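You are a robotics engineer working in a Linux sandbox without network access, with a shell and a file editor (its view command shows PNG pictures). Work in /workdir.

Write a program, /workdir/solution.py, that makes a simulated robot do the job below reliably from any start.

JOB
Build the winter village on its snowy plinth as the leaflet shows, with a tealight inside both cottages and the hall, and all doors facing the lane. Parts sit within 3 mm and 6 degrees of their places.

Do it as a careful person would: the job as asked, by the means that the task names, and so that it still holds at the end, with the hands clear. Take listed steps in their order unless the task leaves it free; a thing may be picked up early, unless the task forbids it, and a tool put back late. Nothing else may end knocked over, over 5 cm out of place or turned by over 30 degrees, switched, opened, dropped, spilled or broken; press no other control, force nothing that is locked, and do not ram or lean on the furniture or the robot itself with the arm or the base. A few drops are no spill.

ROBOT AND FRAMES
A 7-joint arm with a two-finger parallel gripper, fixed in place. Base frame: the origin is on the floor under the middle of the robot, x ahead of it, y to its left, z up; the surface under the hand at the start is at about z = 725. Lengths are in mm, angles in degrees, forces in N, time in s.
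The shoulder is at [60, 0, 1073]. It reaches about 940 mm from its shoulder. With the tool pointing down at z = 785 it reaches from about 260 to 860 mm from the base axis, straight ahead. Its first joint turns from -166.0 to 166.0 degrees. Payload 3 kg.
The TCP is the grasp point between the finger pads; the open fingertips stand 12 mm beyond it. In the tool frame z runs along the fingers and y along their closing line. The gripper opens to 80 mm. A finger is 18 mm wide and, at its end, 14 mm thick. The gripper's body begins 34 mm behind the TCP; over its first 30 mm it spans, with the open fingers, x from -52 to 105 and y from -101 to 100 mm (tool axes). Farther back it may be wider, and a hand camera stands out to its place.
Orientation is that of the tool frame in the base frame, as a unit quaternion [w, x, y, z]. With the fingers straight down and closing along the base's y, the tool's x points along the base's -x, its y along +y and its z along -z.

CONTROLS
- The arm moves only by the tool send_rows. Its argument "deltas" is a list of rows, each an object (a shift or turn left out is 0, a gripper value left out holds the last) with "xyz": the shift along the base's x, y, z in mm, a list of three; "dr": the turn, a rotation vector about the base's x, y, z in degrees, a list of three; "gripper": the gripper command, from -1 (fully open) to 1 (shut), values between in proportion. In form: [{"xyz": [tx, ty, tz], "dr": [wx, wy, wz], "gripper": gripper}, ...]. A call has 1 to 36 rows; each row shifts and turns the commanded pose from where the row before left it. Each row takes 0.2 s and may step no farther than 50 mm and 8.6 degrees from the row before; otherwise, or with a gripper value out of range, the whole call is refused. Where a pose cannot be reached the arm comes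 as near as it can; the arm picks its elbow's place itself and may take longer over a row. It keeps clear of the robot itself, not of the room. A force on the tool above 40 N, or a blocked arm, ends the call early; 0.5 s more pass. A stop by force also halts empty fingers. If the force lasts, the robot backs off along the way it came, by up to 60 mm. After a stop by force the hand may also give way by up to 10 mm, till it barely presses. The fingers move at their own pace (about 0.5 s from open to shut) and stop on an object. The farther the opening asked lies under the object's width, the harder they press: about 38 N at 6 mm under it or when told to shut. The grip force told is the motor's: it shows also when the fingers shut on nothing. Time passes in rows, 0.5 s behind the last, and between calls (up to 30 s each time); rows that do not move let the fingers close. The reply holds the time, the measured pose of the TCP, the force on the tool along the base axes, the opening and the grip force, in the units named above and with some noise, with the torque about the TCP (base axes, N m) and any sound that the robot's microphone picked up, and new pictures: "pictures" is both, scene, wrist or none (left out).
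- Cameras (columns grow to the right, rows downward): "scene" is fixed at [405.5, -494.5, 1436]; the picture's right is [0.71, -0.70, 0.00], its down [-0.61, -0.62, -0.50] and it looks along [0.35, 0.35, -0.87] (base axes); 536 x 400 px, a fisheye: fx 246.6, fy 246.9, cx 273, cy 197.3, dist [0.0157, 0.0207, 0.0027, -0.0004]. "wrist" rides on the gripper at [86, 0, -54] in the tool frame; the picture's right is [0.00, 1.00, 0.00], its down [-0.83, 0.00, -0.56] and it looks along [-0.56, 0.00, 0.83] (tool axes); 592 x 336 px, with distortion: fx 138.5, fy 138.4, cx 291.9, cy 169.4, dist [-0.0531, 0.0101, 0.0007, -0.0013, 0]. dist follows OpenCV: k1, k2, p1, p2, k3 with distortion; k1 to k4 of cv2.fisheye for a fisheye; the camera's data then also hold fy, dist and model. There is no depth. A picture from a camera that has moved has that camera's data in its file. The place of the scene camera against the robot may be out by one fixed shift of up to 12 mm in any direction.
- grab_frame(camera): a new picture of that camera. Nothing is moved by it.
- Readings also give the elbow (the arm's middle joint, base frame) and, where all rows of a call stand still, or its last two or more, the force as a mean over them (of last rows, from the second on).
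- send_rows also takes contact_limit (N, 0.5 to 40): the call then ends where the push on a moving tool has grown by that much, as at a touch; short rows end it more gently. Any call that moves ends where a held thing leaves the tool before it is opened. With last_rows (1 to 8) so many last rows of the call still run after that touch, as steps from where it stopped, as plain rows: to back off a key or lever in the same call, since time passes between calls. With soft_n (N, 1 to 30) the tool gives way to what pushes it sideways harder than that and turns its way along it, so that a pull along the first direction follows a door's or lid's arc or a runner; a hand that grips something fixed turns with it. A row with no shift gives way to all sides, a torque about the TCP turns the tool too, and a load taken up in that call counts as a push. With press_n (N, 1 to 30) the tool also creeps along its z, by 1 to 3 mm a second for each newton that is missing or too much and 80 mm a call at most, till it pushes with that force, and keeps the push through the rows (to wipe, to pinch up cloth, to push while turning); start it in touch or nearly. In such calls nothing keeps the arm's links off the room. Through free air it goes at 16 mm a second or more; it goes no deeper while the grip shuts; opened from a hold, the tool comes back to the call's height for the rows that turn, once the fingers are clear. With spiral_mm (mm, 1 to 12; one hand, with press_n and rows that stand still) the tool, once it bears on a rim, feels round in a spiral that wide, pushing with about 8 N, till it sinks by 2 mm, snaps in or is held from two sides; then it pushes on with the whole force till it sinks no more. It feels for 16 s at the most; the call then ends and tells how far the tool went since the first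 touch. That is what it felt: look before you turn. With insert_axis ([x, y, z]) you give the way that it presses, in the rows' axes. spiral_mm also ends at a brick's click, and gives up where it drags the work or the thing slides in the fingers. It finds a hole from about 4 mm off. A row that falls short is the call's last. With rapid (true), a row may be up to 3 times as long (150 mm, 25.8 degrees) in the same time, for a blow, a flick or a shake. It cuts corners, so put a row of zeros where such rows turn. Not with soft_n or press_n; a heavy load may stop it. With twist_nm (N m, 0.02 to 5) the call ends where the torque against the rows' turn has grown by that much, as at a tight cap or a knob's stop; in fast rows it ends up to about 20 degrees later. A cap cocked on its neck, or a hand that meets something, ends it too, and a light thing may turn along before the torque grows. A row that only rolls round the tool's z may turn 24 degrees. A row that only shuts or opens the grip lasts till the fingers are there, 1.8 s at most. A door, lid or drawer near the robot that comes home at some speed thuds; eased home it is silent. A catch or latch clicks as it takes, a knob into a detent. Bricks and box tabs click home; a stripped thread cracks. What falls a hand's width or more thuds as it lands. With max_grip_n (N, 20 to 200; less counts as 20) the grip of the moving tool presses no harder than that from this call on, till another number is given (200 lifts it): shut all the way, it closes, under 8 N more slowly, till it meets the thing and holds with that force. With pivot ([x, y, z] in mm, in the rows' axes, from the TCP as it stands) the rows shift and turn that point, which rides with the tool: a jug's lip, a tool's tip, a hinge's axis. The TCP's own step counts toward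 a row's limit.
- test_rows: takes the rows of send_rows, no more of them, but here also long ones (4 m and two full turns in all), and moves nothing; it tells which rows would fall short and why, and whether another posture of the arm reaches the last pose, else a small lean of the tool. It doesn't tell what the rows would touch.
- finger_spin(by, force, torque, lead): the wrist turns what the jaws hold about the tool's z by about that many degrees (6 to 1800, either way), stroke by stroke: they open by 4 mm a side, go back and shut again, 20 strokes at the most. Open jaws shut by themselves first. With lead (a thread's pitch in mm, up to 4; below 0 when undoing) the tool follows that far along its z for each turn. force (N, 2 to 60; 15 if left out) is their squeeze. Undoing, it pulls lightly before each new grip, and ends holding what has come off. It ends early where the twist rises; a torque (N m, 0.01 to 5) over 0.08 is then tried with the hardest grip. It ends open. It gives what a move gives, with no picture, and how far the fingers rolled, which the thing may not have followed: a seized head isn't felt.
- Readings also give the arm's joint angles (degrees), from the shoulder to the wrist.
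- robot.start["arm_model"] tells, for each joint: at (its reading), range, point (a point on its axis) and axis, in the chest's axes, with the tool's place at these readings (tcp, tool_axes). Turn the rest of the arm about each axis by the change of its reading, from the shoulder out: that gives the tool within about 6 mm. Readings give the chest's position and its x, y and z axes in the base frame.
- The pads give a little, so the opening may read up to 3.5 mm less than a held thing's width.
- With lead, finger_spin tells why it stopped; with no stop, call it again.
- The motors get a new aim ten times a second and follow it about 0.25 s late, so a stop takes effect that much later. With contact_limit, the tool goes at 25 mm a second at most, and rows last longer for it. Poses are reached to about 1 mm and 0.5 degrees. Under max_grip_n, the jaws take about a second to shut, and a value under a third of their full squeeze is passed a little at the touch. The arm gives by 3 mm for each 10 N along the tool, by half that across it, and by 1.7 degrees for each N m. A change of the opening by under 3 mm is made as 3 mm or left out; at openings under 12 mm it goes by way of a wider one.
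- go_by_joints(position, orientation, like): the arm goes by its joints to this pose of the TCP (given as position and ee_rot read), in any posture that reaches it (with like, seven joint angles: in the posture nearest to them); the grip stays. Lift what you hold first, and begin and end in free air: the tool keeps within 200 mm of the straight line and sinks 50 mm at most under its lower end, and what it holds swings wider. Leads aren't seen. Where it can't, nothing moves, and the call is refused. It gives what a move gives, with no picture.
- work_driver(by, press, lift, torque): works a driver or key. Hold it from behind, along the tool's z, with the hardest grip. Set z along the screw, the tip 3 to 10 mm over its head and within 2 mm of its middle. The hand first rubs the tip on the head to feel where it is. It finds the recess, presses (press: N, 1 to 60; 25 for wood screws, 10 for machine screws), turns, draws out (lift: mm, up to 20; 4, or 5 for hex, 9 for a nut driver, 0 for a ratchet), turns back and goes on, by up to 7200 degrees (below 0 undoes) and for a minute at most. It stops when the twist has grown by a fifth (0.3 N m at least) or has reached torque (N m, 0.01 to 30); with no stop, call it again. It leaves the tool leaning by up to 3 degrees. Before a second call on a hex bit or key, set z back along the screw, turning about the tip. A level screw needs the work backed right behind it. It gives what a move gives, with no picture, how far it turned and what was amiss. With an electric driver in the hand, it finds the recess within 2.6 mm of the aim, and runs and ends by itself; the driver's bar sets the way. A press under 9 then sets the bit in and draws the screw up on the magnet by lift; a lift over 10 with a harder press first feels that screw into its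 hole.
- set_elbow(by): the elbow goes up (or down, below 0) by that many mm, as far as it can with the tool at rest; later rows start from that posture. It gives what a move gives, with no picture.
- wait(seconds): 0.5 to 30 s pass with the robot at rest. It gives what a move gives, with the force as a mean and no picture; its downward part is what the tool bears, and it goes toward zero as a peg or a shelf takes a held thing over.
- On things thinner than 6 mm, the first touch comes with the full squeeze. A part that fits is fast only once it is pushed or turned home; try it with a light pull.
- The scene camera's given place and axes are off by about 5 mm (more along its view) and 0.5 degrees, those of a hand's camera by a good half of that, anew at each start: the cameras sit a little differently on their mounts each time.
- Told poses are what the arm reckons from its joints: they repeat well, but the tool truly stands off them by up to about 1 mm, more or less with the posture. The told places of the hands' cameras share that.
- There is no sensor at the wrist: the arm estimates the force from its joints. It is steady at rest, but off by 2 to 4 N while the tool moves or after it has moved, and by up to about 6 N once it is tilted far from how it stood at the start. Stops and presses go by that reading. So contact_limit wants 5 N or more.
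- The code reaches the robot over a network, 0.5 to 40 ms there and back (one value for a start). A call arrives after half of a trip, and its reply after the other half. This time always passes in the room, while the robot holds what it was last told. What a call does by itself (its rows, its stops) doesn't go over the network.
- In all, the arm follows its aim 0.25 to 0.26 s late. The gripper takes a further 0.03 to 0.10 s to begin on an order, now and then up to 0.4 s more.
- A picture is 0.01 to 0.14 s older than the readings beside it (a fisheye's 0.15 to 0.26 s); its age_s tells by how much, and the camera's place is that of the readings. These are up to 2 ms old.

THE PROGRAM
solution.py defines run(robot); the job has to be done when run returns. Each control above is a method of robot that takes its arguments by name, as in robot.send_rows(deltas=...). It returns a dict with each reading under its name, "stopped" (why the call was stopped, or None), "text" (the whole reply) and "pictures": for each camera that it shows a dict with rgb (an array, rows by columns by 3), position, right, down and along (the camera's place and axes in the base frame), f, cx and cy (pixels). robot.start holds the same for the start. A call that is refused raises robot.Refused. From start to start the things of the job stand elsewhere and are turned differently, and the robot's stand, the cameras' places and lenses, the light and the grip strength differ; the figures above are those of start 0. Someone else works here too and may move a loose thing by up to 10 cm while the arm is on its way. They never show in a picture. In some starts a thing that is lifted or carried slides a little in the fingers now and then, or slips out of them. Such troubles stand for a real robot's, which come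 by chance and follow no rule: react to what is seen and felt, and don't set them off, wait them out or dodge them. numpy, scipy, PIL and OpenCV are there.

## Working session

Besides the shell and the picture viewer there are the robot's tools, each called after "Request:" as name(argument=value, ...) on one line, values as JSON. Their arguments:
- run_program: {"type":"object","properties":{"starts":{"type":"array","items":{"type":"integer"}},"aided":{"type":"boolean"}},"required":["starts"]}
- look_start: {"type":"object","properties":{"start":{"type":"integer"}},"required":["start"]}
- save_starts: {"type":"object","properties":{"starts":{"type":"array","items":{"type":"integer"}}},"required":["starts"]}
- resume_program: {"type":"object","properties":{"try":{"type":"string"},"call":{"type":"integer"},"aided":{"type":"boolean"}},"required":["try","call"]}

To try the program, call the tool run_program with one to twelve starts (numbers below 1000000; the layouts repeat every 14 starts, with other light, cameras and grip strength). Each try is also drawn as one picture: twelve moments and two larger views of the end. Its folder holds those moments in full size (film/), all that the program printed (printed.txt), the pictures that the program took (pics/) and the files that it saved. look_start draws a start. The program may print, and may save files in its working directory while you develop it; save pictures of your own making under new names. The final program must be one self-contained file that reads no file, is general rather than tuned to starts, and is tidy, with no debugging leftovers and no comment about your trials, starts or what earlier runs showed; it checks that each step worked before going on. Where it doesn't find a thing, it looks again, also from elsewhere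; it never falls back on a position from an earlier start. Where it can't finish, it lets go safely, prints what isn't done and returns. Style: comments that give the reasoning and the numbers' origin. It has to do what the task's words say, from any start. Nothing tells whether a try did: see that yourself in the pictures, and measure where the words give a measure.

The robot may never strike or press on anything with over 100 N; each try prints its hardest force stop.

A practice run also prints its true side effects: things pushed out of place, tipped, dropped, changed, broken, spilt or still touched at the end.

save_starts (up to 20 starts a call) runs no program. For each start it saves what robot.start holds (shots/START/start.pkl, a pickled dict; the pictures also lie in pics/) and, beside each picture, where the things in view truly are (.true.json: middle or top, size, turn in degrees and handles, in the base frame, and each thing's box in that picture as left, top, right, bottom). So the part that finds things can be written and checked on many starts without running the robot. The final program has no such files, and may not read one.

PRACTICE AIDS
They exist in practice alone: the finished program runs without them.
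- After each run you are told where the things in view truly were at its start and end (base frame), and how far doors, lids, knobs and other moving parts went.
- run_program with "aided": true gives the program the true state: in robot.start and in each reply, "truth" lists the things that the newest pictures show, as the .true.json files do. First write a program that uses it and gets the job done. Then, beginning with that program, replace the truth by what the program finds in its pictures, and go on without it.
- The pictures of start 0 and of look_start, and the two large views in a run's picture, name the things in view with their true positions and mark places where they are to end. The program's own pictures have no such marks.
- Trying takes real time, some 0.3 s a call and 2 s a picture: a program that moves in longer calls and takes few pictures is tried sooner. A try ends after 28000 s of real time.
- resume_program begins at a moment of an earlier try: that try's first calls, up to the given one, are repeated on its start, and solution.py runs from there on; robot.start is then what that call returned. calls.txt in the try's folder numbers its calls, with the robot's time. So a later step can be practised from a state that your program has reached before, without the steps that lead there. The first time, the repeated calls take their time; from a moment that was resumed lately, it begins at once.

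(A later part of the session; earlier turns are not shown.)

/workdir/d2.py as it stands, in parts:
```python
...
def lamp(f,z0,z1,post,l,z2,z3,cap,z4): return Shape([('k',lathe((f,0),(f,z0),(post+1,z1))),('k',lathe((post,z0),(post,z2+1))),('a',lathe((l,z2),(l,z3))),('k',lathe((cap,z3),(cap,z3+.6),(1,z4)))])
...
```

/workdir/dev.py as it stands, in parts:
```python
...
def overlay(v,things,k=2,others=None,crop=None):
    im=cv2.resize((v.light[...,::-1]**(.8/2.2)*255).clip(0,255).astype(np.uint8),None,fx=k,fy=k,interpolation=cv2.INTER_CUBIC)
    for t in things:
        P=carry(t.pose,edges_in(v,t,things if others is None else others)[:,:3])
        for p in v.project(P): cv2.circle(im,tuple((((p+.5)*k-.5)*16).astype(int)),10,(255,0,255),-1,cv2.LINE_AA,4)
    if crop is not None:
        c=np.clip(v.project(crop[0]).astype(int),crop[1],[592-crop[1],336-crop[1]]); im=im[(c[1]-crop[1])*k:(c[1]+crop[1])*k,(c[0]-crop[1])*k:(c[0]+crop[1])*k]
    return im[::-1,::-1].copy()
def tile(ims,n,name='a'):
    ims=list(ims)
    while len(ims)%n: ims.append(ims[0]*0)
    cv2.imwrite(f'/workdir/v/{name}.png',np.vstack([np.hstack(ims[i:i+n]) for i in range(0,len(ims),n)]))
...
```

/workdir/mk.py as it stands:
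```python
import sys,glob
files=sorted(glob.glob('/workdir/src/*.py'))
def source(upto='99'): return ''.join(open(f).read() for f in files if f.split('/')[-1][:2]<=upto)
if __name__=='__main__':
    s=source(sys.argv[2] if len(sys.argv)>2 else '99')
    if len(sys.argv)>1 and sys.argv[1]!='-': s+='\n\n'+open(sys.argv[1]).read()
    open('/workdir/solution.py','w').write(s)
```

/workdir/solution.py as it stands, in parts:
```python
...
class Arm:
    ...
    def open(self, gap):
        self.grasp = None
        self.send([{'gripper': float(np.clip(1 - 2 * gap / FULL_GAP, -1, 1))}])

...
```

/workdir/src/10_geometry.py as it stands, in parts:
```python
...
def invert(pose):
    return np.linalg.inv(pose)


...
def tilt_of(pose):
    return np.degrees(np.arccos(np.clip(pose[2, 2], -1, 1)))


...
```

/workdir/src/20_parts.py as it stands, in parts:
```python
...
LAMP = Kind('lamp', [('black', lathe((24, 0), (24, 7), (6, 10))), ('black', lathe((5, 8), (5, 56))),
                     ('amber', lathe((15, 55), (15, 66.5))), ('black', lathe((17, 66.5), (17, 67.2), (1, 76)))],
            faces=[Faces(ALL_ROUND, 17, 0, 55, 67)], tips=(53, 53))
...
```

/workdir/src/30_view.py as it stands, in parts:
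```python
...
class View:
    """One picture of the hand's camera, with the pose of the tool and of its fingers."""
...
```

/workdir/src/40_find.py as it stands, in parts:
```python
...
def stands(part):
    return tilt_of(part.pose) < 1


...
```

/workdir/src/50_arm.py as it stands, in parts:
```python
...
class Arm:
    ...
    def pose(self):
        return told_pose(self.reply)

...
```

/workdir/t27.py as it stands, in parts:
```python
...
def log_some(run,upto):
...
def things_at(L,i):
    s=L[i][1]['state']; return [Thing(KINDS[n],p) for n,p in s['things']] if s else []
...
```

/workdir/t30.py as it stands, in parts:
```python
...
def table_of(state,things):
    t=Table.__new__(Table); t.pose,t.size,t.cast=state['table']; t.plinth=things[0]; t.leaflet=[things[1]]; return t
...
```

```bash
cd /workdir && cat src/80_job.py
```

```text
# ------------------------------------------------------------------------------------- the job

GOES = 14               # at each step; standing a fallen part up may take three of them
ELBOW_ROOM = 160.0      # things farther off than this are not in the hand's way
SEATED = 2.0            # a part that stops higher than this over its seat stands on the rim


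class Builder:
    """Takes the leaflet's steps one by one, and puts right what goes wrong."""

    def __init__(self, robot):
        self.arm = Arm(robot)
        self.scene = Scene(self.arm)
        self.failed = []        # poses of the tool in which a grip came to nothing

    def withdraw(self, part, gap):
        """Opens the fingers and takes the hand off a part, up to where it is clear of all loose ones."""
        self.arm.open(gap)
        out = entry_to(self.arm.aim, part)
        self.arm.send(self.arm.rows_along([out, out, self.scene.hover(out, part)], pace=30))

    def pick(self, part, plan):
        arm, scene = self.arm, self.scene
        if not scene.travel(scene.hover(entry_to(part.pose @ plan.grip, part), part)):
            self.failed.append(part.pose @ plan.grip)
            raise Setback('there is no way to it')
        arm.open(opening(plan.width))
        above = scene.look()
        scene.review([above])
        if scene.lost:
            raise Setback('parts have been moved')
        # One view tells the place of a part that stands on the mat; a fallen one needs those before it too.
        views = [above] if stands(part) else scene.sightings[part][-5:]
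        fit(part, views, freedom(part, 3, 3), scene.things)
        tool = part.pose @ plan.grip
        entry = entry_to(tool, part)
        if scene.planner.room(tool, arm.gap, scene.others(part)) <= 0:
            raise Setback('the hand has less room than it seemed')
        try:
            # Fast through what the look has shown to be free, then by feel.
            arm.move(scene.hover(entry, part), raised(entry, max(part.top + 27 - entry[2, 3], 0)))
            arm.move(raised(entry, arm.aim[2, 3] - entry[2, 3]), entry, tool, contact_limit=TOUCH)
            beside = arm.look()
            if fit(Thing(part.kind, part.pose), [beside], freedom(part, 1.5, 2), scene.others(part)) < 0.25:
                raise Setback('it is not between the fingers')
            # The two heights together tell the part's distance from its offset.
            fit(part, views + [beside], np.maximum(freedom(part, 2, 2), (0, 0, 0.7, 0, 0, 0)), scene.things)
            arm.move(part.pose @ plan.grip, pace=5)
            arm.shut(plan.width)
        except Setback:
            self.failed.append(tool)
            self.withdraw(part, opening(plan.width))
            scene.lose(part)
            raise
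        # The pads have centred the part between them and turned it to lie along them.
        pose = invert(plan.grip)
        pose[[0, 2], 3] = (invert(arm.pose) @ part.pose)[[0, 2], 3]
        part.pose = arm.pose @ pose
        scene.remove(part)
        scene.hold = Hold(part, arm.look(), plan.width)

    def bring(self, pose, height):
        """Carries the held part to so high over a pose, and looks how it sits in the fingers there."""
        if not self.scene.travel(raised(pose @ invert(self.scene.hold.pose), height + self.scene.hold.part.kind.sag)):
            raise Setback('there is no way to carry it')
        view = self.arm.look()
        self.scene.hold.follow(view)
        return view

    def set_down(self, pose):
        """Puts the held part on the mat."""
        scene, hold = self.scene, self.scene.hold
        self.bring(pose, scene.level - Thing(hold.shape, pose).bottom + HEADROOM + 5)
        self.arm.lower(raised(pose @ invert(hold.pose), -8))
        scene.hold, hold.part.pose = None, pose
        self.withdraw(hold.part, opening(hold.width))
        scene.add(hold.part)
        # What was let go of at a slant has yet to be seen at rest.
        if stands(hold.part) and hold.is_known:
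            scene.review([scene.look()])
        else:
            scene.lose(hold.part)

    def set_aside(self, part, suits=lambda pose: True, choices=shifting_grips):
        """Takes a part to a free spot, in a pose that suits; tells whether there was a way to."""
        plan = self.scene.planner.plan_aside(part, choices(part), self.scene.things, self.failed, suits)
        if plan:
            self.pick(part, plan)
            self.set_down(plan.turn)
        return bool(plan)

    def insert(self, step, turn):
        """Lowers the held part into its seat; tells whether it went home."""
        arm, scene, hold = self.arm, self.scene, self.scene.hold
        goal = scene.seat(step) @ turn
        # Walls have to come down over their tealight's flame.
        clear = max([step.kind.depth] + [thing.top - goal[2, 3] for thing in scene.built.values()
                                         if thing.kind is TEALIGHT and thing.distance_to(goal[:3, 3]) < 5 and not step.on])
        view = self.bring(goal, clear + HEADROOM)
        tool = scene.register(view, hold.part) @ goal @ invert(hold.pose)
        arm.move(raised(tool, clear + 8), pace=10)
        arm.move(raised(tool, step.kind.depth + 3), contact_limit=TOUCH)
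        view = arm.look()
        hold.follow(view)
        tool = scene.register(view, hold.part) @ goal @ invert(hold.pose)
        arm.move(raised(tool, step.kind.depth + 3), pace=3)
        arm.lower(raised(tool, -4))
        if arm.pose[2, 3] - tool[2, 3] > step.kind.depth + SEATED:
            raise Setback('something is in the way of its seat')
        if arm.pose[2, 3] - tool[2, 3] > SEATED:
            arm.send([{}] * 3, press_n=10, spiral_mm=4, insert_axis=[0, 0, -1])
        return arm.pose[2, 3] - tool[2, 3] <= SEATED

    def place(self, step, turn):
        scene, hold = self.scene, self.scene.hold
        if not (self.insert(step, turn) or self.insert(step, turn)):
            raise Setback('it does not go into its seat')
        part, scene.hold = hold.part, None
        part.pose = scene.seat(step) @ turn
        self.withdraw(part, release(hold.width))
        scene.built[step.name] = part
        view = scene.look()
        scene.review([view])
        if part in scene.lost:
            raise Setback('it did not stay in its seat')
        # Where it has come to stand within its play matters for what goes on top.
        shift = scene.register(view, part)
        seen = Thing(part.kind, shift @ part.pose)
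        fit(seen, [view], upright(part.kind, 1, 1), scene.others(part))
        part.pose = invert(shift) @ seen.pose

    def make_way(self, step, part):
        """Where no grip serves for a step: stands the part up or puts it elsewhere, or else one that is in the way."""
        scene, seat = self.scene, self.scene.seat(step)

        def suits(pose):
            moved = Thing(part.kind, pose)
            if tilt_of(pose) > FALLEN:
                return scene.planner.plan_aside(moved, righting_grips(moved), scene.others(part))
            return scene.planner.plan(moved, seat, scene.others(part))

        def distance(pose):
            return min(part.distance_to(pose[:3, 3]), np.linalg.norm(pose[:2, 3] - seat[:2, 3]))

        if tilt_of(part.pose) > FALLEN and self.set_aside(part, choices=righting_grips) or self.set_aside(part, suits):
            return
        near = [other for other in scene.loose if other is not part and distance(other.pose) < ELBOW_ROOM]
        if not any(self.set_aside(other, lambda pose: distance(pose) > ELBOW_ROOM)
                   for other in sorted(near, key=lambda other: distance(other.pose))):
            scene.lose(part)
            raise Setback('the hand has no room or reach to take it')

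    def go_at(self, step):
        """Takes a step, or else does one thing that it waits for."""
        scene, seat = self.scene, self.scene.seat(step)
        for other in scene.loose:
            if other.kind is not step.kind and other.gap_to(Thing(step.kind, seat), 3) < 3 and self.set_aside(other):
                return
        parts = [part for part in scene.loose if part.kind is step.kind]
        if not parts:
            if not scene.search_table(Thing(step.kind, seat)):
                raise Setback('it is not to be seen')
            return
        # A part that has fallen or lies on the plinth is dealt with before it gets in the way.
        parts = sorted((part for part in parts if not stands(part) or part.bottom > scene.level + 5),
                       key=lambda part: part.distance_to(seat[:3, 3]))[:1] or parts
        if step.kind.front and not FALLEN < tilt_of(parts[0].pose) < 180 - FALLEN and not scene.find_door(parts[0]):
            self.make_way(step, parts[0])
        elif sits_in(parts[0], seat):
            scene.remove(parts[0])
            scene.built[step.name] = parts[0]
        elif plans := [(plan, part) for part in parts if tilt_of(part.pose) <= FALLEN
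                       and (plan := scene.planner.plan(part, seat, scene.things, self.failed))]:
            plan, part = max(plans, key=lambda entry: entry[0].merit)
            self.pick(part, plan)
            self.place(step, plan.turn)
        else:
            self.make_way(step, parts[0])

    def free_hand(self):
        """After a setback: puts down what is still held, so that it can be taken afresh."""
        arm, scene, hold = self.arm, self.scene, self.scene.hold
        if hold and arm.grasp:
            hold.doubt()
            part = Thing(hold.part.kind, arm.aim @ hold.pose)
            rest = frame() if tilt_of(part.pose) < FALLEN else on_the_mat(part.kind, part.pose)
            grip = Grip(0, hold.width, [invert(hold.pose)], rest)
            for pose in itertools.islice(scene.planner.rests(part.kind, grip, arm.aim, scene.things), 3):
                with contextlib.suppress(Setback):
                    if arm.grasp:
                        self.set_down(pose)
        if scene.hold:
            hold.part.pose, scene.hold = arm.pose @ hold.pose, None
            scene.lose(hold.part)
            if arm.grasp:
                # With no way to a free spot, it is at least not dropped.
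                arm.grasp = None
                arm.lower(raised(arm.aim, scene.level - hold.part.bottom))
            self.withdraw(hold.part, opening(hold.width))

    def inspect(self):
        """Looks the village over from both ends; what is out of its place counts as lost."""
        scene = self.scene
        self.arm.open(FULL_GAP)
        views = [view for x in (-130, 130) for view in scene.look_round(carry(scene.plinth.pose, [x, -20, 0]), (-110, 0, 110))]
        scene.review(views)

    def build(self):
        """Returns what is not done, each with the reason."""
        scene, goes, reasons = self.scene, collections.Counter(), {}
        for turn in SWEEP_TURNS:
            try:
                scene.survey(turn)
                break
            except Setback as setback:
                reasons = {step.name: str(setback) for step in STEPS}
        else:
            return reasons
        while goes[None] < 4:
            step = next((step for step in STEPS if step.name not in scene.built and goes[step.name] < GOES
                         and (step.on is None or step.on in scene.built)), None)
            name = step and step.name
            goes[name] += 1
            try:
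                self.free_hand()
                scene.search()
                if step and (step.on is None or step.on in scene.built):
                    self.go_at(step)
                elif not step:
                    self.inspect()
                    if not scene.lost:
                        break
            except Setback as setback:
                reasons[name] = str(setback)
        return {step.name: reasons.get(step.name, 'what it stands on is missing')
                for step in STEPS if step.name not in scene.built}


def sits_in(part, seat):
    """Whether a part is in its seat as closely as pictures can tell."""
    step, period = step_between(seat, part.pose), 360 if part.kind.front else part.kind.period
    return np.linalg.norm(step[:3]) < 2.5 and tilt_of(part.pose) < 4 and (
        not period or abs((step[5] + period / 2) % period - period / 2) < 4)


def run(robot):
    undone = Builder(robot).build()
    for name, reason in undone.items():
        print(f'Not done: {name} ({reason}).')
```

```bash
cd /workdir && cp -r src src_v3 && (cat x_stat.py; echo; echo "DROPS=0.45; CAP=1500") > x_drop.py && python mk.py x_drop.py && python -c "import ast;ast.parse(open('solution.py').read())" && cat ev.py
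```

```text
import sys,glob,re,signal
signal.signal(signal.SIGPIPE,signal.SIG_DFL)
lo,hi=(int(sys.argv[2]),int(sys.argv[3])) if len(sys.argv)>3 else (0,99999)
for d in sorted(glob.glob(f'runs/{sys.argv[1]}*')):
    try: L=open(d+'/debug.txt').read().split('\n')
    except Exception: print(d,'no debug'); continue
    print('==',d[5:],sum(' placed' in l for l in L),'| last:',L[-2][:70] if len(L)>1 else '')
    out=[];prev=''
    for l in L:
        m=re.search(r'call (\d+)|\[ (\d+) ',l); n=int(m[1] or m[2]) if m else lo
        if not lo<=n<=hi: continue
        w=l.split()[:1]; w=w[0] if w else ''
        what=re.match(r'\s*\w+ ([a-z ]*?) ?(\[|call|\d)',l); what=what[1] if what else ''
        e=re.search(r'err \[(.*?)\] yaw (\S+) tilt (\S+)',l); e=f" e{sum(float(x)**2 for x in e[1].split())**.5:.0f} t{e[3]}" if e else ''
        s=None
        if w=='SOUGHT': s=f"seek {what}@{n} m{re.search(r'merit (\S+)',l)[1]}{e}"
        elif w=='SETBACK': s=f"!{l[8:l.index(' call')][:32]}@{n}"
        elif w=='LOST' and not(prev=='FOUND' and n==pn): s=f"lost {what}@{n}{e}"
        elif w=='ASIDE': s=f"aside@{n} t{l.split()[-1]}"
        elif w=='DROP': s=f"\nDROP {what}@{n}"
        elif w=='SLID': s=f"slid {what}@{n} {re.search(r'\[(.*?)\]',l)[1].split()[2]}{e}"
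        elif w=='NOTE' or 'Error' in l or 'REFUSED' in l: s=l[:100]
        elif 'passed its limit' in l: s=f'FORCE@{n}'
        elif 'blocked' in l: s=f'BLOCKED@{n}'
        elif 'since the first touch' in l: s=f'spiral@{n}'
        elif 'out of reach' in l: s=f'short@{n}'
        elif l.startswith('survey') and not l.startswith('survey 18'): s=l[:10]
        if s and (not out or s!=out[-1]): out.append(s)
        prev,pn=w,n
    print('; '.join(out))
```

Request:
run_program(starts=[30,32,33,38], aided=true)

```text
start 30: the program ran to its end; ended at 2381 s after 1322 calls; force stops 1, the hardest at 40 N; side effects: none; picture: runs/024_start30/film.png
truly, at the start (base frame, mm): snowy plinth middle [392.0, -93.0, 736.0], turned 97.0 degrees; battery tealight middle [662.0, 42.0, 743.0], turned -67.0 degrees; red cottage middle [372.0, -421.0, 756.0], turned 96.0 degrees; short snowy roof middle [588.0, -627.0, 754.0], turned 124.0 degrees; battery tealight middle [618.0, -71.0, 743.0], turned 142.0 degrees; cream church hall middle [383.0, 416.0, 756.0], turned 144.0 degrees; long snowy roof middle [413.0, 281.0, 755.0], turned -26.0 degrees; battery tealight middle [661.0, -231.0, 743.0], turned 43.0 degrees; blue cottage middle [584.0, 152.0, 756.0], turned -20.0 degrees; short snowy roof middle [670.0, -442.0, 754.0], turned 91.0 degrees; cream church tower middle [576.0, 374.0, 769.0], turned -59.0 degrees; brown belfry middle [296.0, 219.0, 744.0], turned 158.0 degrees; teal spire middle [531.0, 265.0, 756.0], turned 60.0 degrees; green wooden fir middle [544.0, -393.0, 762.0], turned -76.0 degrees; green wooden fir middle [454.0, -512.0, 762.0], turned -179.0 degrees; green wooden fir middle [564.0, -169.0, 762.0], turned 60.0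 degrees
truly, at the end (base frame, mm): snowy plinth middle [392.0, -93.0, 736.0], turned 97.0 degrees; red cottage middle [373.0, -262.0, 771.0], turned 98.0 degrees; short snowy roof middle [333.0, 69.0, 824.0], turned 97.0 degrees; cream church hall middle [338.0, -65.0, 771.0], turned 97.0 degrees; long snowy roof middle [337.0, -65.0, 825.0], turned 97.0 degrees; blue cottage middle [332.0, 68.0, 771.0], turned 97.0 degrees; short snowy roof middle [373.0, -261.0, 824.0], turned 98.0 degrees; cream church tower middle [350.0, -160.0, 784.0], turned 97.0 degrees; brown belfry middle [349.0, -160.0, 840.0], turned 97.0 degrees; teal spire middle [349.0, -160.0, 884.0], turned 7.0 degrees; green wooden fir middle [398.0, 17.0, 777.0], turned -83.0 degrees; green wooden fir middle [430.0, 99.0, 777.0], turned 158.0 degrees; green wooden fir middle [477.0, -274.0, 777.0], turned 56.0 degrees; black lamp post middle [437.0, -258.0, 757.0], turned -21.0 degrees; black lamp post middle [592.0, 70.0, 763.0], turned -77.0 degrees; brown picket fence middle [458.0, -119.0, 759.0], turned 98.0 degrees
{'left lamp': 'the hand has no room or reach to take it', 'right lamp': 'the hand has no room or reach to take it'}
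cpu 561 built 16 calls 1314 + 8

start 32: the program ran to its end; ended at 1372 s after 838 calls; force stops 0; side effects: none; picture: runs/024_start32/film.png
truly, at the start (base frame, mm): snowy plinth middle [511.0, -100.0, 736.0], turned -90.0 degrees; battery tealight middle [688.0, -105.0, 743.0], turned 36.0 degrees; red cottage middle [528.0, -398.0, 756.0], turned -58.0 degrees; short snowy roof middle [739.0, -398.0, 754.0], turned 158.0 degrees; battery tealight middle [670.0, -31.0, 743.0], turned 10.0 degrees; cream church hall middle [353.0, 286.0, 756.0], turned -82.0 degrees; long snowy roof middle [757.0, 248.0, 755.0], turned 60.0 degrees; battery tealight middle [664.0, -261.0, 743.0], turned 118.0 degrees; blue cottage middle [675.0, 69.0, 756.0], turned -180.0 degrees; short snowy roof middle [368.0, -510.0, 754.0], turned 138.0 degrees; cream church tower middle [359.0, 1.0, 769.0], turned -119.0 degrees; brown belfry middle [530.0, 270.0, 744.0], turned 4.0 degrees; teal spire middle [485.0, 333.0, 756.0], turned 92.0 degrees; green wooden fir middle [431.0, -380.0, 762.0], turned 24.0 degrees; green wooden fir middle [639.0, -452.0, 762.0], turned 144.0 degrees; green wooden fir middle [557.0, -502.0, 762.0], turned -150.0 degrees
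truly, at the end (base frame, mm): snowy plinth middle [511.0, -100.0, 736.0], turned -90.0 degrees; red cottage middle [551.0, 65.0, 771.0], turned -90.0 degrees; short snowy roof middle [551.0, 66.0, 824.0], turned 90.0 degrees; cream church hall middle [562.0, -135.0, 771.0], turned -90.0 degrees; long snowy roof middle [562.0, -135.0, 825.0], turned 90.0 degrees; blue cottage middle [551.0, -269.0, 771.0], turned -90.0 degrees; short snowy roof middle [551.0, -269.0, 824.0], turned 90.0 degrees; cream church tower middle [561.0, -39.0, 784.0], turned -90.0 degrees; brown belfry middle [561.0, -39.0, 840.0], turned -91.0 degrees; teal spire middle [562.0, -39.0, 884.0], turned 89.0 degrees; green wooden fir middle [449.0, 90.0, 777.0], turned -6.0 degrees; green wooden fir middle [449.0, -285.0, 777.0], turned -156.0 degrees; green wooden fir middle [491.0, -209.0, 777.0], turned -39.0 degrees; black lamp post middle [449.0, 17.0, 777.0], turned -128.0 degrees; black lamp post middle [443.0, -175.0, 777.0], turned -168.0 degrees; brown picket fence middle [448.0, -65.0, 759.0], turned 90.0 degrees
{}
cpu 217 built 18 calls 833 + 5

start 33: the program ran to its end; ended at 1593 s after 956 calls; force stops 0; side effects: none; picture: runs/024_start33/film.png
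truly, at the start (base frame, mm): snowy plinth middle [503.0, 291.0, 736.0], turned -45.0 degrees; battery tealight middle [657.0, 383.0, 743.0], turned 135.0 degrees; red cottage middle [790.0, -141.0, 756.0], turned -145.0 degrees; short snowy roof middle [742.0, 65.0, 754.0], turned 102.0 degrees; battery tealight middle [781.0, 256.0, 743.0], turned -50.0 degrees; cream church hall middle [192.0, 396.0, 756.0], turned 107.0 degrees; long snowy roof middle [285.0, 503.0, 755.0], turned 76.0 degrees; battery tealight middle [727.0, 305.0, 743.0], turned 11.0 degrees; blue cottage middle [313.0, 676.0, 756.0], turned -163.0 degrees; short snowy roof middle [656.0, -89.0, 754.0], turned -90.0 degrees; cream church tower middle [223.0, 736.0, 769.0], turned 48.0 degrees; brown belfry middle [158.0, 549.0, 744.0], turned 176.0 degrees; teal spire middle [245.0, 628.0, 756.0], turned 43.0 degrees; green wooden fir middle [921.0, 182.0, 762.0], turned 52.0 degrees; green wooden fir middle [848.0, -25.0, 762.0], turned 39.0 degrees; green wooden fir middle [904.0, 43.0, 762.0], turned -58.0 degrees
truly, at the end (base frame, mm): snowy plinth middle [503.0, 291.0, 736.0], turned -45.0 degrees; red cottage middle [414.0, 435.0, 771.0], turned -45.0 degrees; short snowy roof middle [651.0, 201.0, 824.0], turned 135.0 degrees; cream church hall middle [562.0, 303.0, 771.0], turned -45.0 degrees; long snowy roof middle [562.0, 303.0, 825.0], turned 135.0 degrees; blue cottage middle [650.0, 201.0, 771.0], turned -45.0 degrees; short snowy roof middle [414.0, 435.0, 824.0], turned -45.0 degrees; cream church tower middle [494.0, 370.0, 784.0], turned -45.0 degrees; brown belfry middle [494.0, 370.0, 840.0], turned 135.0 degrees; teal spire middle [494.0, 371.0, 884.0], turned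 -45.0 degrees; green wooden fir middle [590.0, 117.0, 777.0], turned 111.0 degrees; green wooden fir middle [324.0, 381.0, 777.0], turned 9.0 degrees; green wooden fir middle [564.0, 200.0, 777.0], turned 168.0 degrees; black lamp post middle [507.0, 189.0, 777.0], turned -27.0 degrees; black lamp post middle [375.0, 330.0, 777.0], turned 46.0 degrees; brown picket fence middle [433.0, 272.0, 759.0], turned -45.0 degrees
{}
cpu 302 built 18 calls 947 + 9

start 38: the program ran to its end; ended at 1350 s after 844 calls; force stops 0; side effects: none; picture: runs/024_start38/film.png
truly, at the start (base frame, mm): snowy plinth middle [372.0, 381.0, 736.0], turned -40.0 degrees; battery tealight middle [217.0, 737.0, 743.0], turned -3.0 degrees; red cottage middle [799.0, 72.0, 756.0], turned -43.0 degrees; short snowy roof middle [646.0, 31.0, 754.0], turned 113.0 degrees; battery tealight middle [701.0, 302.0, 743.0], turned -142.0 degrees; cream church hall middle [60.0, 519.0, 756.0], turned -39.0 degrees; long snowy roof middle [149.0, 646.0, 755.0], turned -30.0 degrees; battery tealight middle [389.0, 605.0, 743.0], turned -15.0 degrees; blue cottage middle [-15.0, 607.0, 756.0], turned -79.0 degrees; short snowy roof middle [500.0, 118.0, 754.0], turned -47.0 degrees; cream church tower middle [8.0, 467.0, 769.0], turned -140.0 degrees; brown belfry middle [121.0, 792.0, 744.0], turned 28.0 degrees; teal spire middle [345.0, 813.0, 756.0], turned 129.0 degrees; green wooden fir middle [398.0, 130.0, 762.0], turned -42.0 degrees; green wooden fir middle [770.0, 233.0, 762.0], turned -95.0 degrees; green wooden fir middle [574.0, 82.0, 762.0], turned 135.0 degrees
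truly, at the end (base frame, mm): snowy plinth middle [372.0, 381.0, 736.0], turned -40.0 degrees; red cottage middle [271.0, 517.0, 771.0], turned -40.0 degrees; short snowy roof middle [527.0, 304.0, 824.0], turned 140.0 degrees; cream church hall middle [431.0, 397.0, 771.0], turned -40.0 degrees; long snowy roof middle [431.0, 398.0, 825.0], turned -40.0 degrees; blue cottage middle [527.0, 304.0, 771.0], turned -40.0 degrees; short snowy roof middle [271.0, 517.0, 824.0], turned -40.0 degrees; cream church tower middle [356.0, 459.0, 784.0], turned -40.0 degrees; brown belfry middle [356.0, 460.0, 840.0], turned -130.0 degrees; teal spire middle [356.0, 460.0, 884.0], turned -40.0 degrees; green wooden fir middle [474.0, 214.0, 777.0], turned 8.0 degrees; green wooden fir middle [187.0, 455.0, 777.0], turned -135.0 degrees; green wooden fir middle [441.0, 296.0, 777.0], turned 122.0 degrees; black lamp post middle [386.0, 280.0, 777.0], turned -127.0 degrees; black lamp post middle [242.0, 408.0, 777.0], turned -130.0 degrees; brown picket fence middle [305.0, 356.0, 759.0], turned -39.0 degrees
{}
cpu 220 built 18 calls 836 + 8
```

```bash
cd /workdir && python ev.py 024 | cut -c1-2200
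```

```text
== 024_start30 16 | last:  INSPECTED call 1314 t 2380.7 16

DROP red cottage@150; !it slipped in the fingers@151; lost red cottage@151 e39 t0/0; seek red cottage@167 m0.99 e1 t180/0; 
DROP hall@216; !it slipped in the fingers@217; lost hall@217 e82 t16/0; seek hall@232 m1.29 e1 t180/0; 
DROP blue cottage@275; !it slipped in the fingers@276; lost blue cottage@276 e47 t0/0; seek blue cottage@295 m1.15 e2 t180/0; 
DROP short roof@381; !it slipped in the fingers@382; lost short roof@382 e43 t1/0; seek short roof@401 m1.16 e1 t0/0; 
DROP tower@438; !it slipped in the fingers@439; aside@445 t0; seek tower@460 m1.32 e1 t180/0; 
DROP spire@526; !it slipped in the fingers@527; lost spire@527 e34 t0/26; seek spire@543 m1.16 e2 t0/0; 
DROP lamp@610; !it slipped in the fingers@611; lost lamp@611; seek lamp@627 m0.92; aside@645 t0; lost lamp@645; !the hand has no room or reach to@645; seek lamp@663 m0.92; !the hand has no room or reach to@663; seek lamp@678 m0.9; !the hand has no room or reach to@678; seek lamp@693 m0.92; !the hand has no room or reach to@693; seek lamp@708 m0.92; !the hand has no room or reach to@708; seek lamp@723 m0.91; !the hand has no room or reach to@723; seek lamp@738 m0.93; !the hand has no room or reach to@738; seek lamp@753 m0.94; !the hand has no room or reach to@753; seek lamp@768 m0.9; !the hand has no room or reach to@768; seek lamp@783 m0.9; !the hand has no room or reach to@783; seek lamp@798 m0.91; !the hand has no room or reach to@798; seek lamp@813 m0.94; !the hand has no room or reach to@813; seek lamp@828 m0.9; aside@848 t0; lost lamp@848; !the hand has no room or reach to@848; seek lamp@862 m0.92; !the hand has no room or reach to@862; seek lamp@875 m0.93; !the hand has no room or reach to@875; seek lamp@890 m0.92; !the hand has no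 room or reach to@890; seek lamp@905 m0.91; !the hand has no room or reach to@905; seek lamp@920 m0.92; !the hand has no room or reach to@920; seek lamp@935 m0.9; !the hand has no room or reach to@935; seek lamp@950 m0.93; !the hand has no room or reach to@950; seek lamp@965 m0.89; !the hand has no room or reach to@965; seek lamp@980 m0.91; !the hand has no room or reach to@980; seek lamp@995 m0.94; !the hand has no room or reach to@995; seek lamp@1010 m0.91; !the hand has no room or reach to@1010; seek lamp@1025 m0.92; !the hand has no room or reach to@1025; seek lamp@1040 m0.92; FORCE@1058; !the hand met something@1058; aside@1064 t0; seek fir@1081 m1.04 e1 t0/0; 
DROP fir@1092; !it slipped in the fingers@1093; !it slipped in the fingers@1094; lost fir@1094 e39 t0/0; seek fir@1115 m1.06 e1 t0/0; !it slipped in the fingers@1129; lost fir@1129 e67 t0/0; seek fir@1148 m1.09 e2 t1/0; !it has turned in the fingers@1166; aside@1172 t0; seek fir@1187 m1.08 e1 t0/0; lost lamp@1218; !parts have been moved@1218; seek lamp@1234 m0.99
== 024_start32 18 | last:  INSPECTED call 833 t 1372.5 18

DROP tealight@63; !it slipped in the fingers@64; lost tealight@64 e55 t0/0; seek tealight@83 m1.03 e1 t1/0; 
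DROP hall@198; !the hand met something@199; aside@205 t0; seek hall@219 m1.28 e1 t180/0; 
DROP blue cottage@265; !the hand met something@266; aside@273 t0; seek blue cottage@288 m1.21 e1 t180/0; 
DROP short roof@372; !it slipped in the fingers@373; lost short roof@373 e51 t0/0; seek short roof@391 m1.14 e1 t0/0; 
DROP fir@566; !it slipped in the fingers@567; lost fir@567 e80 t0/0; seek fir@589 m1.04 e2 t101/101; seek fir@603 m0.87 e2 t100/101; !it is not between the fingers@615; lost fir@617 e2 t100/101; seek fir@633 m0.84 e2 t100/101; !it is not between the fingers@645; lost fir@647 e2 t100/101; seek fir@663 m0.83 e2 t100/101; aside@684 t100; seek fir@700 m1.02 e2 t100/101; aside@721 t20; seek fir@738 m1.1 e2 t0/0
== 024_start33 18 | last:  INSPECTED call 947 t 1593.3 18

DROP tealight@82; !it slipped in the fingers@83; lost tealight@83 e23 t0/0; seek tealight@100 m1.05 e1 t1/0; 
DROP red cottage@162; !it slipped in the fingers@163; lost red cottage@163 e94 t0/0; seek red cottage@182 m1.08 e1 t179/0; 
DROP hall@220; !it slipped in the fingers@221; lost hall@221 e44 t0/0; seek hall@239 m1.24 e1 t180/0; 
DROP short roof@313; !it slipped in the fingers@314; lost short roof@314 e68 t0/17; seek short roof@329 m1.04 e0 t17/17; 
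DROP tower@407; !the hand met something@408; aside@414 t0; seek tower@429 m1.3 e1 t180/0; 
DROP belfry@468; !it slipped in the fingers@469; lost belfry@469 e41 t0/0; seek belfry@486 m1.32 e0 t0/0; 
DROP fence@546; !it slipped in the fingers@547; lost fence@547; seek fence@565 m0.8; 
DROP lamp@598; !it slipped in the fingers@599; lost lamp@599; seek lamp@617 m0.99; aside@634 t97; seek lamp@653 m0.97; aside@672 t4; seek lamp@688 m1.14; 
DROP fir@773; !it slipped in the fingers@774; lost fir@774 e106 t15/101; seek fir@794 m0.92 e2 t101/101; aside@811 t101; seek fir@826 m1.01 e2 t100/101; aside@849 t10; seek fir@868 m1.16 e2 t0/0
== 024_start38 18 | last:  INSPECTED call 836 t 1350.4 18

DROP tealight@109; !it slipped in the fingers@110; lost tealight@110 e67 t0/0; seek tealight@127 m1.04 e1 t1/0; aside@211 t0; 
DROP blue cottage@251; !the hand met something@252; aside@258 t0; seek blue cottage@273 m1.19 e1 t180/0; 
DROP short roof@309; !it slipped in the fingers@310; lost short roof@310 e50 t0/0; seek short roof@326 m1.12 e1 t0/0; 
DROP tower@412; !the hand met something@413; aside@419 t0; seek tower@432 m1.27 e1 t180/0; 
DROP belfry@488; !it slipped in the fingers@489; lost belfry@489 e95 t0/0; seek belfry@509 m1.25 e1 t1/0; aside@550 t0; 
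DROP spire@561; !it slipped in the fingers@562; lost spire@562 e34 t1/30; seek spire@582 m0.98 e2 t1/0; 
DROP lamp@637; !it slipped in the fingers@638; lost lamp@638; seek lamp@657 m1.18; 
DROP fir@741; !it slipped in the fingers@742; lost fir@742 e29 t0/0; seek fir@760 m1.09 e2 t0/0
```

```bash
cd /workdir && cat t27.py; cat t32.py; cat t36.py; grep -v "^   \[" runs/024_start30/debug.txt | sed -n '/DROP lamp/,$p' | cut -c1-170 | awk 'NR<16 || (NR>52 && NR<66)'
```

```text
import sys
exec(open('dev.py').read())
KINDS={s.kind.name:s.kind for s in STEPS}; KINDS.update(plinth=PLINTH,leaflet=LEAFLET)
def log_some(run,upto):
    import re,ast
    d=glob.glob(f'/workdir/runs/{run}')[0]; f=open(d+'/log.pkl','rb'); st=pickle.load(f); L=[None]
    while len(L)<=upto:
        try: L.append(pickle.load(f))
        except Exception: break
    cam=Camera(st); m=re.search(r'mount (\[.*?\])',open(d+'/debug.txt').read())
    if m: cam.mount=nudge(cam.told_mount,np.array(ast.literal_eval(m.group(1))))
    return st,L,cam
def things_at(L,i):
    s=L[i][1]['state']; return [Thing(KINDS[n],p) for n,p in s['things']] if s else []
def pic(L,cam,i,k=1,half=None,centre=None,marks=True):
    v=View(cam,L[i][2]); s=L[i][1]['state']; T=things_at(L,i)
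    if s and s['hold']: T=T+[Thing(KINDS[s['hold'][0]],v.tool@s['hold'][1])]
    c=carry(v.tool,[0,0,20]) if centre is None else centre
    im=overlay(v,[t for t in T if t.kind not in (PLINTH,LEAFLET) and marks],k,others=T,crop=half and (c,half)); cv2.putText(im,str(i),(3,14),0,.5,(0,255,255),1); return im
if __name__=='__main__':
    a,b=int(sys.argv[2]),int(sys.argv[3]); st,L,cam=log_some(sys.argv[1],b)
    P=[i for i in range(a,min(b+1,len(L))) if L[i][2]['pictures']]
    if len(sys.argv)>4 and 't' in sys.argv[4]:
        for i in range(a,min(b+1,len(L))):
            n,k,r=L[i]; print(i,n[:4],len(k.get('deltas',[])),'PIC' if r['pictures'] else '',k.get('contact_limit',''),r['t'],r['position'],round(yaw_of(told_pose(r))),r['wrist_force'],r['finger_gap'],r['finger_force'],(r['stopped'] or '')[:60])
    if len(sys.argv)>4 and 'w' in sys.argv[4]: tile([pic(L,cam,i,1,marks='n' not in sys.argv[4]) for i in P],2)
    else: tile([pic(L,cam,i,2,75,marks=len(sys.argv)<5 or 'n' not in sys.argv[4]) for i in P],4)
import sys,re
A2=sys.argv
exec(open('t30.py').read().split("if __name__=='__main__':\n    st,L,cam=log_some('022")[0])
def stream(run):
    import ast
    d=glob.glob(f'/workdir/runs/{run}')[0]; f=open(d+'/log.pkl','rb'); st=pickle.load(f); cam=Camera(st)
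    m=re.search(r'mount (\[.*?\])',open(d+'/debug.txt').read()); cam.mount=nudge(cam.told_mount,np.array(ast.literal_eval(m.group(1))))
    i=0
    while True:
        try: e=pickle.load(f)
        except Exception: return
        i+=1; yield i,e,cam
if __name__=='__main__':
  R=collections.defaultdict(list)
  for run in ('023_start30','023_start31','023_start32','023_start33'):
    for i,(n,k,r),cam in stream(run):
        s=k['state']
        if s and s['hold']:
            v=View(cam,r); kind=KINDS[s['hold'][0]]; part=Thing(kind,v.tool@s['hold'][1])
            e=fit(part,[v],[1,1,1,1,1,1],reaches=(4,3,2,1.3))
            R[kind.name].append((round(e,2),run[-2:],i))
  for k,rows in R.items(): print(k,len(rows),[(float(a),b,c) for a,b,c in sorted(rows)[:7]])
exec(open('t32.py').read().split("if __name__=='__main__':\n  R=")[0])
def lean(p): return round(np.degrees(np.arctan2(*((frame(yaw=-yaw_of(p))@p)[[0,2],2]*(1,-1)))))
def lying(kind,tilt,yaw=0,spin=0):
    p=frame(yaw=yaw,pitch=tilt)@frame(yaw=spin); t=Thing(kind,p); return Thing(kind,nudge(p,-np.r_[t.middle[:2],t.bottom]))
if __name__=='__main__':
  for kind,tilt,spin in ((LAMP,93,0),(FIR,101,0),(TEALIGHT,90,0),(TEALIGHT,137,0),(HALL,90,90),(HALL,90,0),(RED,90,0),(RED,90,90),(RED,180,0),(TOWER,90,0),(BELFRY,90,0),(BELFRY,180,0),(SPIRE,114,0),(SPIRE,39,0),(FENCE,100,90),(SHORT_ROOF,115,0),(LONG_ROOF,115,90)):
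    p=lying(kind,tilt,0,spin); t0=time.time(); G=righting_grips(p)
    print(kind.name,tilt,spin,len(G),round(time.time()-t0,1),' '.join(f'[m{g.merit:.2f} w{g.width} pick{lean(p.pose@g.poses[0])} set{lean(g.rest@g.poses[0])} t{tilt_of(g.rest):.0f} h{g.poses[0][2,3]:.0f}]' for g in G[:9:3]))
DROP lamp 8 call 610
SETBACK it slipped in the fingers call 611 t 1047.4 [465.9, -248.2, 826.7] 0.0
  LOST lamp [ 465.7 -248.3  800.1] call 611 t 1047.4 no truth
  SOUGHT lamp call 627 t 1072.1 4 [ 461.4 -253.2  756.8] merit 0.92 no truth
  FOUND lamp [ 461.4 -253.2  756.8] call 627 t 1072.1 no truth
 pick fir call 638 t 1100.1 merit 0.30 lean 0 h 60 gap 19.8 of 20 err [-0.4 -0.2  0.8] yaw 0.0 tilt 0/0
  FOUND fir [595.8 -56.6 763.1] call 644 t 1108.9 err [-1.2 -0.6  1.1] yaw 0.0 tilt 0/0
 ASIDE call 645 t 1109.6 [595.8 -56.6 725.1] tilt 0
  LOST lamp [ 461.4 -253.2  756.8] call 645 t 1109.6 no truth
SETBACK the hand has no room or reach to take it call 645 t 1109.6 [596.6, -56.3, 860.8] 31.8
  SOUGHT lamp call 663 t 1138.9 4 [ 461.6 -252.9  756.7] merit 0.92 no truth
  FOUND lamp [ 461.6 -252.9  756.7] call 663 t 1138.9 no truth
  LOST lamp [ 461.6 -252.9  756.7] call 663 t 1138.9 no truth
SETBACK the hand has no room or reach to take it call 663 t 1138.9 [461.6, -253.2, 866.7] 80.0
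  SOUGHT lamp call 678 t 1170.5 4 [ 461.6 -253.1  756.6] merit 0.9 no truth
  LOST lamp [ 461.6 -253.   756.7] call 813 t 1461.2 no truth
SETBACK the hand has no room or reach to take it call 813 t 1461.2 [461.4, -253.0, 866.8] 80.0
  SOUGHT lamp call 828 t 1493.2 4 [ 461.6 -253.2  756.8] merit 0.9 no truth
  FOUND lamp [ 461.6 -253.2  756.8] call 828 t 1493.2 no truth
 pick fir call 841 t 1522.1 merit 0.30 lean 0 h 60 gap 19.8 of 20 err [-0.7 -0.3  1.4] yaw 0.0 tilt 0/0
  FOUND fir [ 606.  -116.5  763.1] call 847 t 1530.6 err [-1.   0.5  1.1] yaw 0.0 tilt 0/0
 ASIDE call 848 t 1531.4 [ 606.  -116.5  725.1] tilt 0
  LOST lamp [ 461.6 -253.2  756.8] call 848 t 1531.4 no truth
SETBACK the hand has no room or reach to take it call 848 t 1531.4 [606.0, -116.2, 861.2] 31.8
  SOUGHT lamp call 862 t 1554.6 4 [ 461.6 -253.   756.5] merit 0.92 no truth
  FOUND lamp [ 461.6 -253.   756.5] call 862 t 1554.6 no truth
  LOST lamp [ 461.6 -253.   756.5] call 862 t 1554.6 no truth
SETBACK the hand has no room or reach to take it call 862 t 1554.6 [462.1, -252.4, 866.6] 79.2
```

View /workdir/runs/024_start30/film.png

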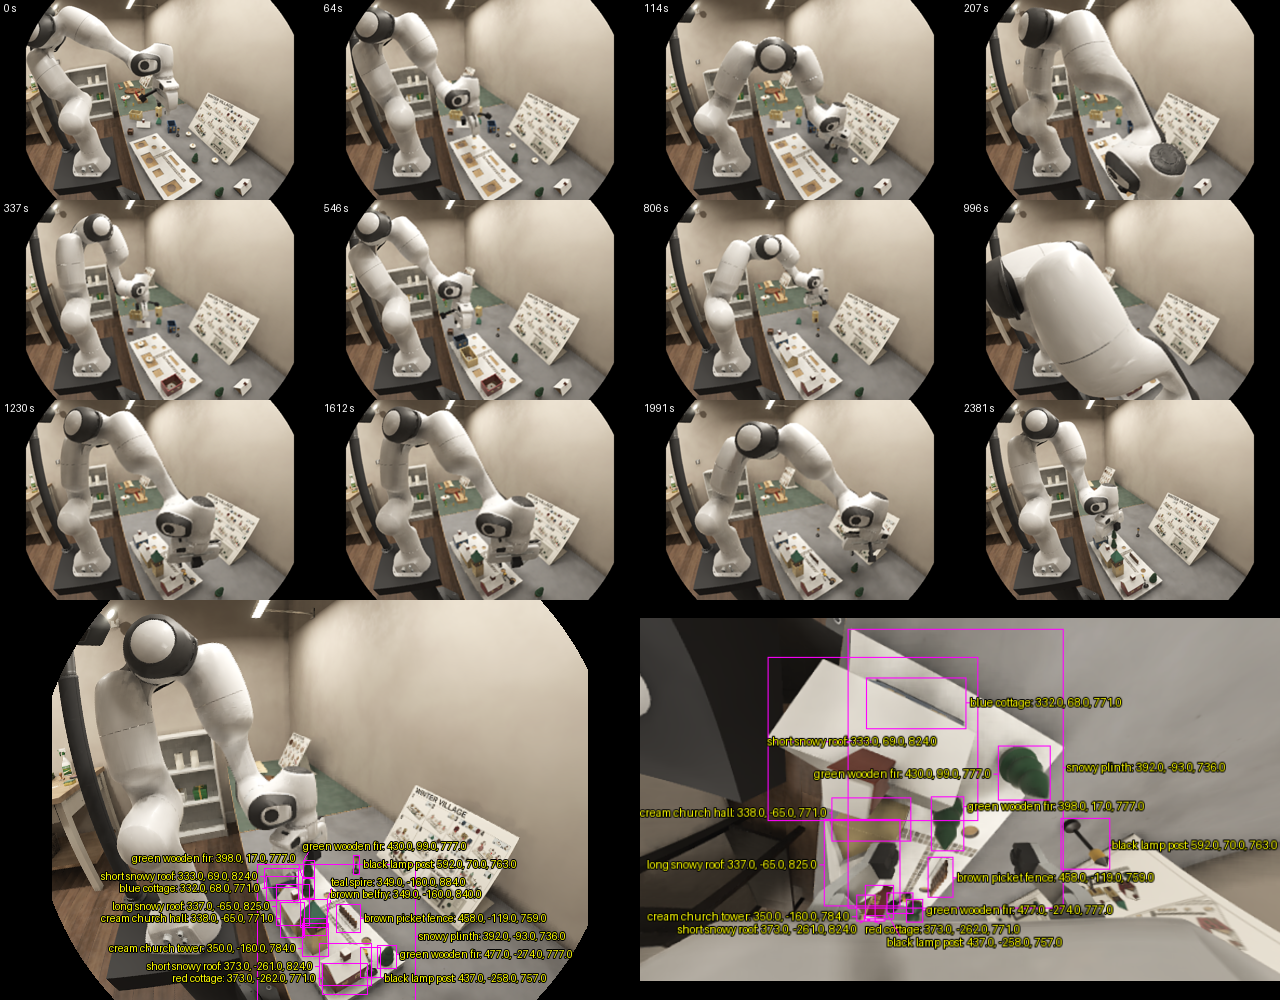

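```bash
cd /workdir && cat t30.py | head -30; cat > t40.py <<'E'
exec(open('t36.py').read().split("if __name__=='__main__':\n  for kind")[0])
def scene_at(run,call):
    st,L,cam=log_some(run,call)
    i=max(j for j in range(1,len(L)) if L[j][1]['state'])
    T=things_at(L,i); table=table_of(L,i,T) if 'table_of' in globals() else None
    return st,L,cam,T,table,i
E
python - <<'E'
import sys; sys.argv=['x']
exec(open('/workdir/t40.py').read())
st,L,cam=log_some('024_start30',640)
P=[i for i in range(612,640) if L[i][2]['pictures']]; print(P)
T=things_at(L,P[-1]); lamp=[t for t in T if t.kind is LAMP and not stands(t)][0]
pl=T[0]; print(np.round(invert(pl.pose)@lamp.pose,2), tilt_of(lamp.pose), lamp.bottom-pl.pose[2,3])
ims=[]
for i in P[:4]:
    v=View(cam,L[i][2]); ims.append(overlay(v,[lamp],2,others=T,crop=(lamp.middle,75)))
tile(ims,4)
E
```

```text
import sys
A=sys.argv; sys.argv=['x']
exec(open('t27.py').read().split("if __name__")[0])
def table_of(state,things):
    t=Table.__new__(Table); t.pose,t.size,t.cast=state['table']; t.plinth=things[0]; t.leaflet=[things[1]]; return t
def spots_round(table,p,chance,n=6000,r=70):
    s=p+chance.normal(0,r,(n,3)); s[:,2]=table.pose[2,3]
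    s[:,2]+=PLINTH_TOP*(table.plinth.shape.distance(carry(invert(table.plinth.pose),s)+(0,0,10))<0)
    return s[table.inside(s)>0]
if __name__=='__main__':
    st,L,cam=log_some('022_start30',452)
    I=[442,445,448,451]; V=[View(cam,L[i][2]) for i in I]
    T=things_at(L,451); tb=table_of(L[451][1]['state'],T)
    T=[t for t in T if not(t.kind is SHORT_ROOF and t.distance_to(np.array([372,-262]))<10)]
    ims=[]; chance=np.random.default_rng(0)
    for kind,p in ((SHORT_ROOF,[372,-262,0]),(LAMP,[467,-202,0])):
        t0=time.time(); C=Clues(tb,V,kind,T); t1=time.time()
        P=C.seek(spots_round(tb,np.array(p,float),chance),[],chance); print(t1-t0,time.time()-t1)
        for q,s,te in zip(P,C.scores(P),C.terms(P).T):
            th=Thing(kind,q); m=th.middle; e=fit(th,V,[2,2,2,4,4,4],T); print(m,round(tilt_of(q)),round(s),te.round(),'fit',round(e,2),th.middle,round(tilt_of(th.pose),1),C.scores(th.pose[None]))
        th=Thing(kind,P[0]); fit(th,V,[2,2,2,4,4,4],T); ims+=[overlay(v,[th],2,T,(th.middle,75)) for v in V]; T=T+[th]
    tile(ims,4)
    print([ (t['name'],t['centre'],t['tilt']) for i in I for t in L[i][2]['truth'] if 'lamp' in t['name'] or 'short' in t['name']])
[618, 621, 624, 627, 632, 635, 638]
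[[  -0.05    0.06    1.   -206.16]
 [   0.      1.     -0.06  -47.71]
 [  -1.     -0.     -0.05   33.59]
 [   0.      0.      0.      1.  ]] 92.7709971644541 21.209996638118923
```

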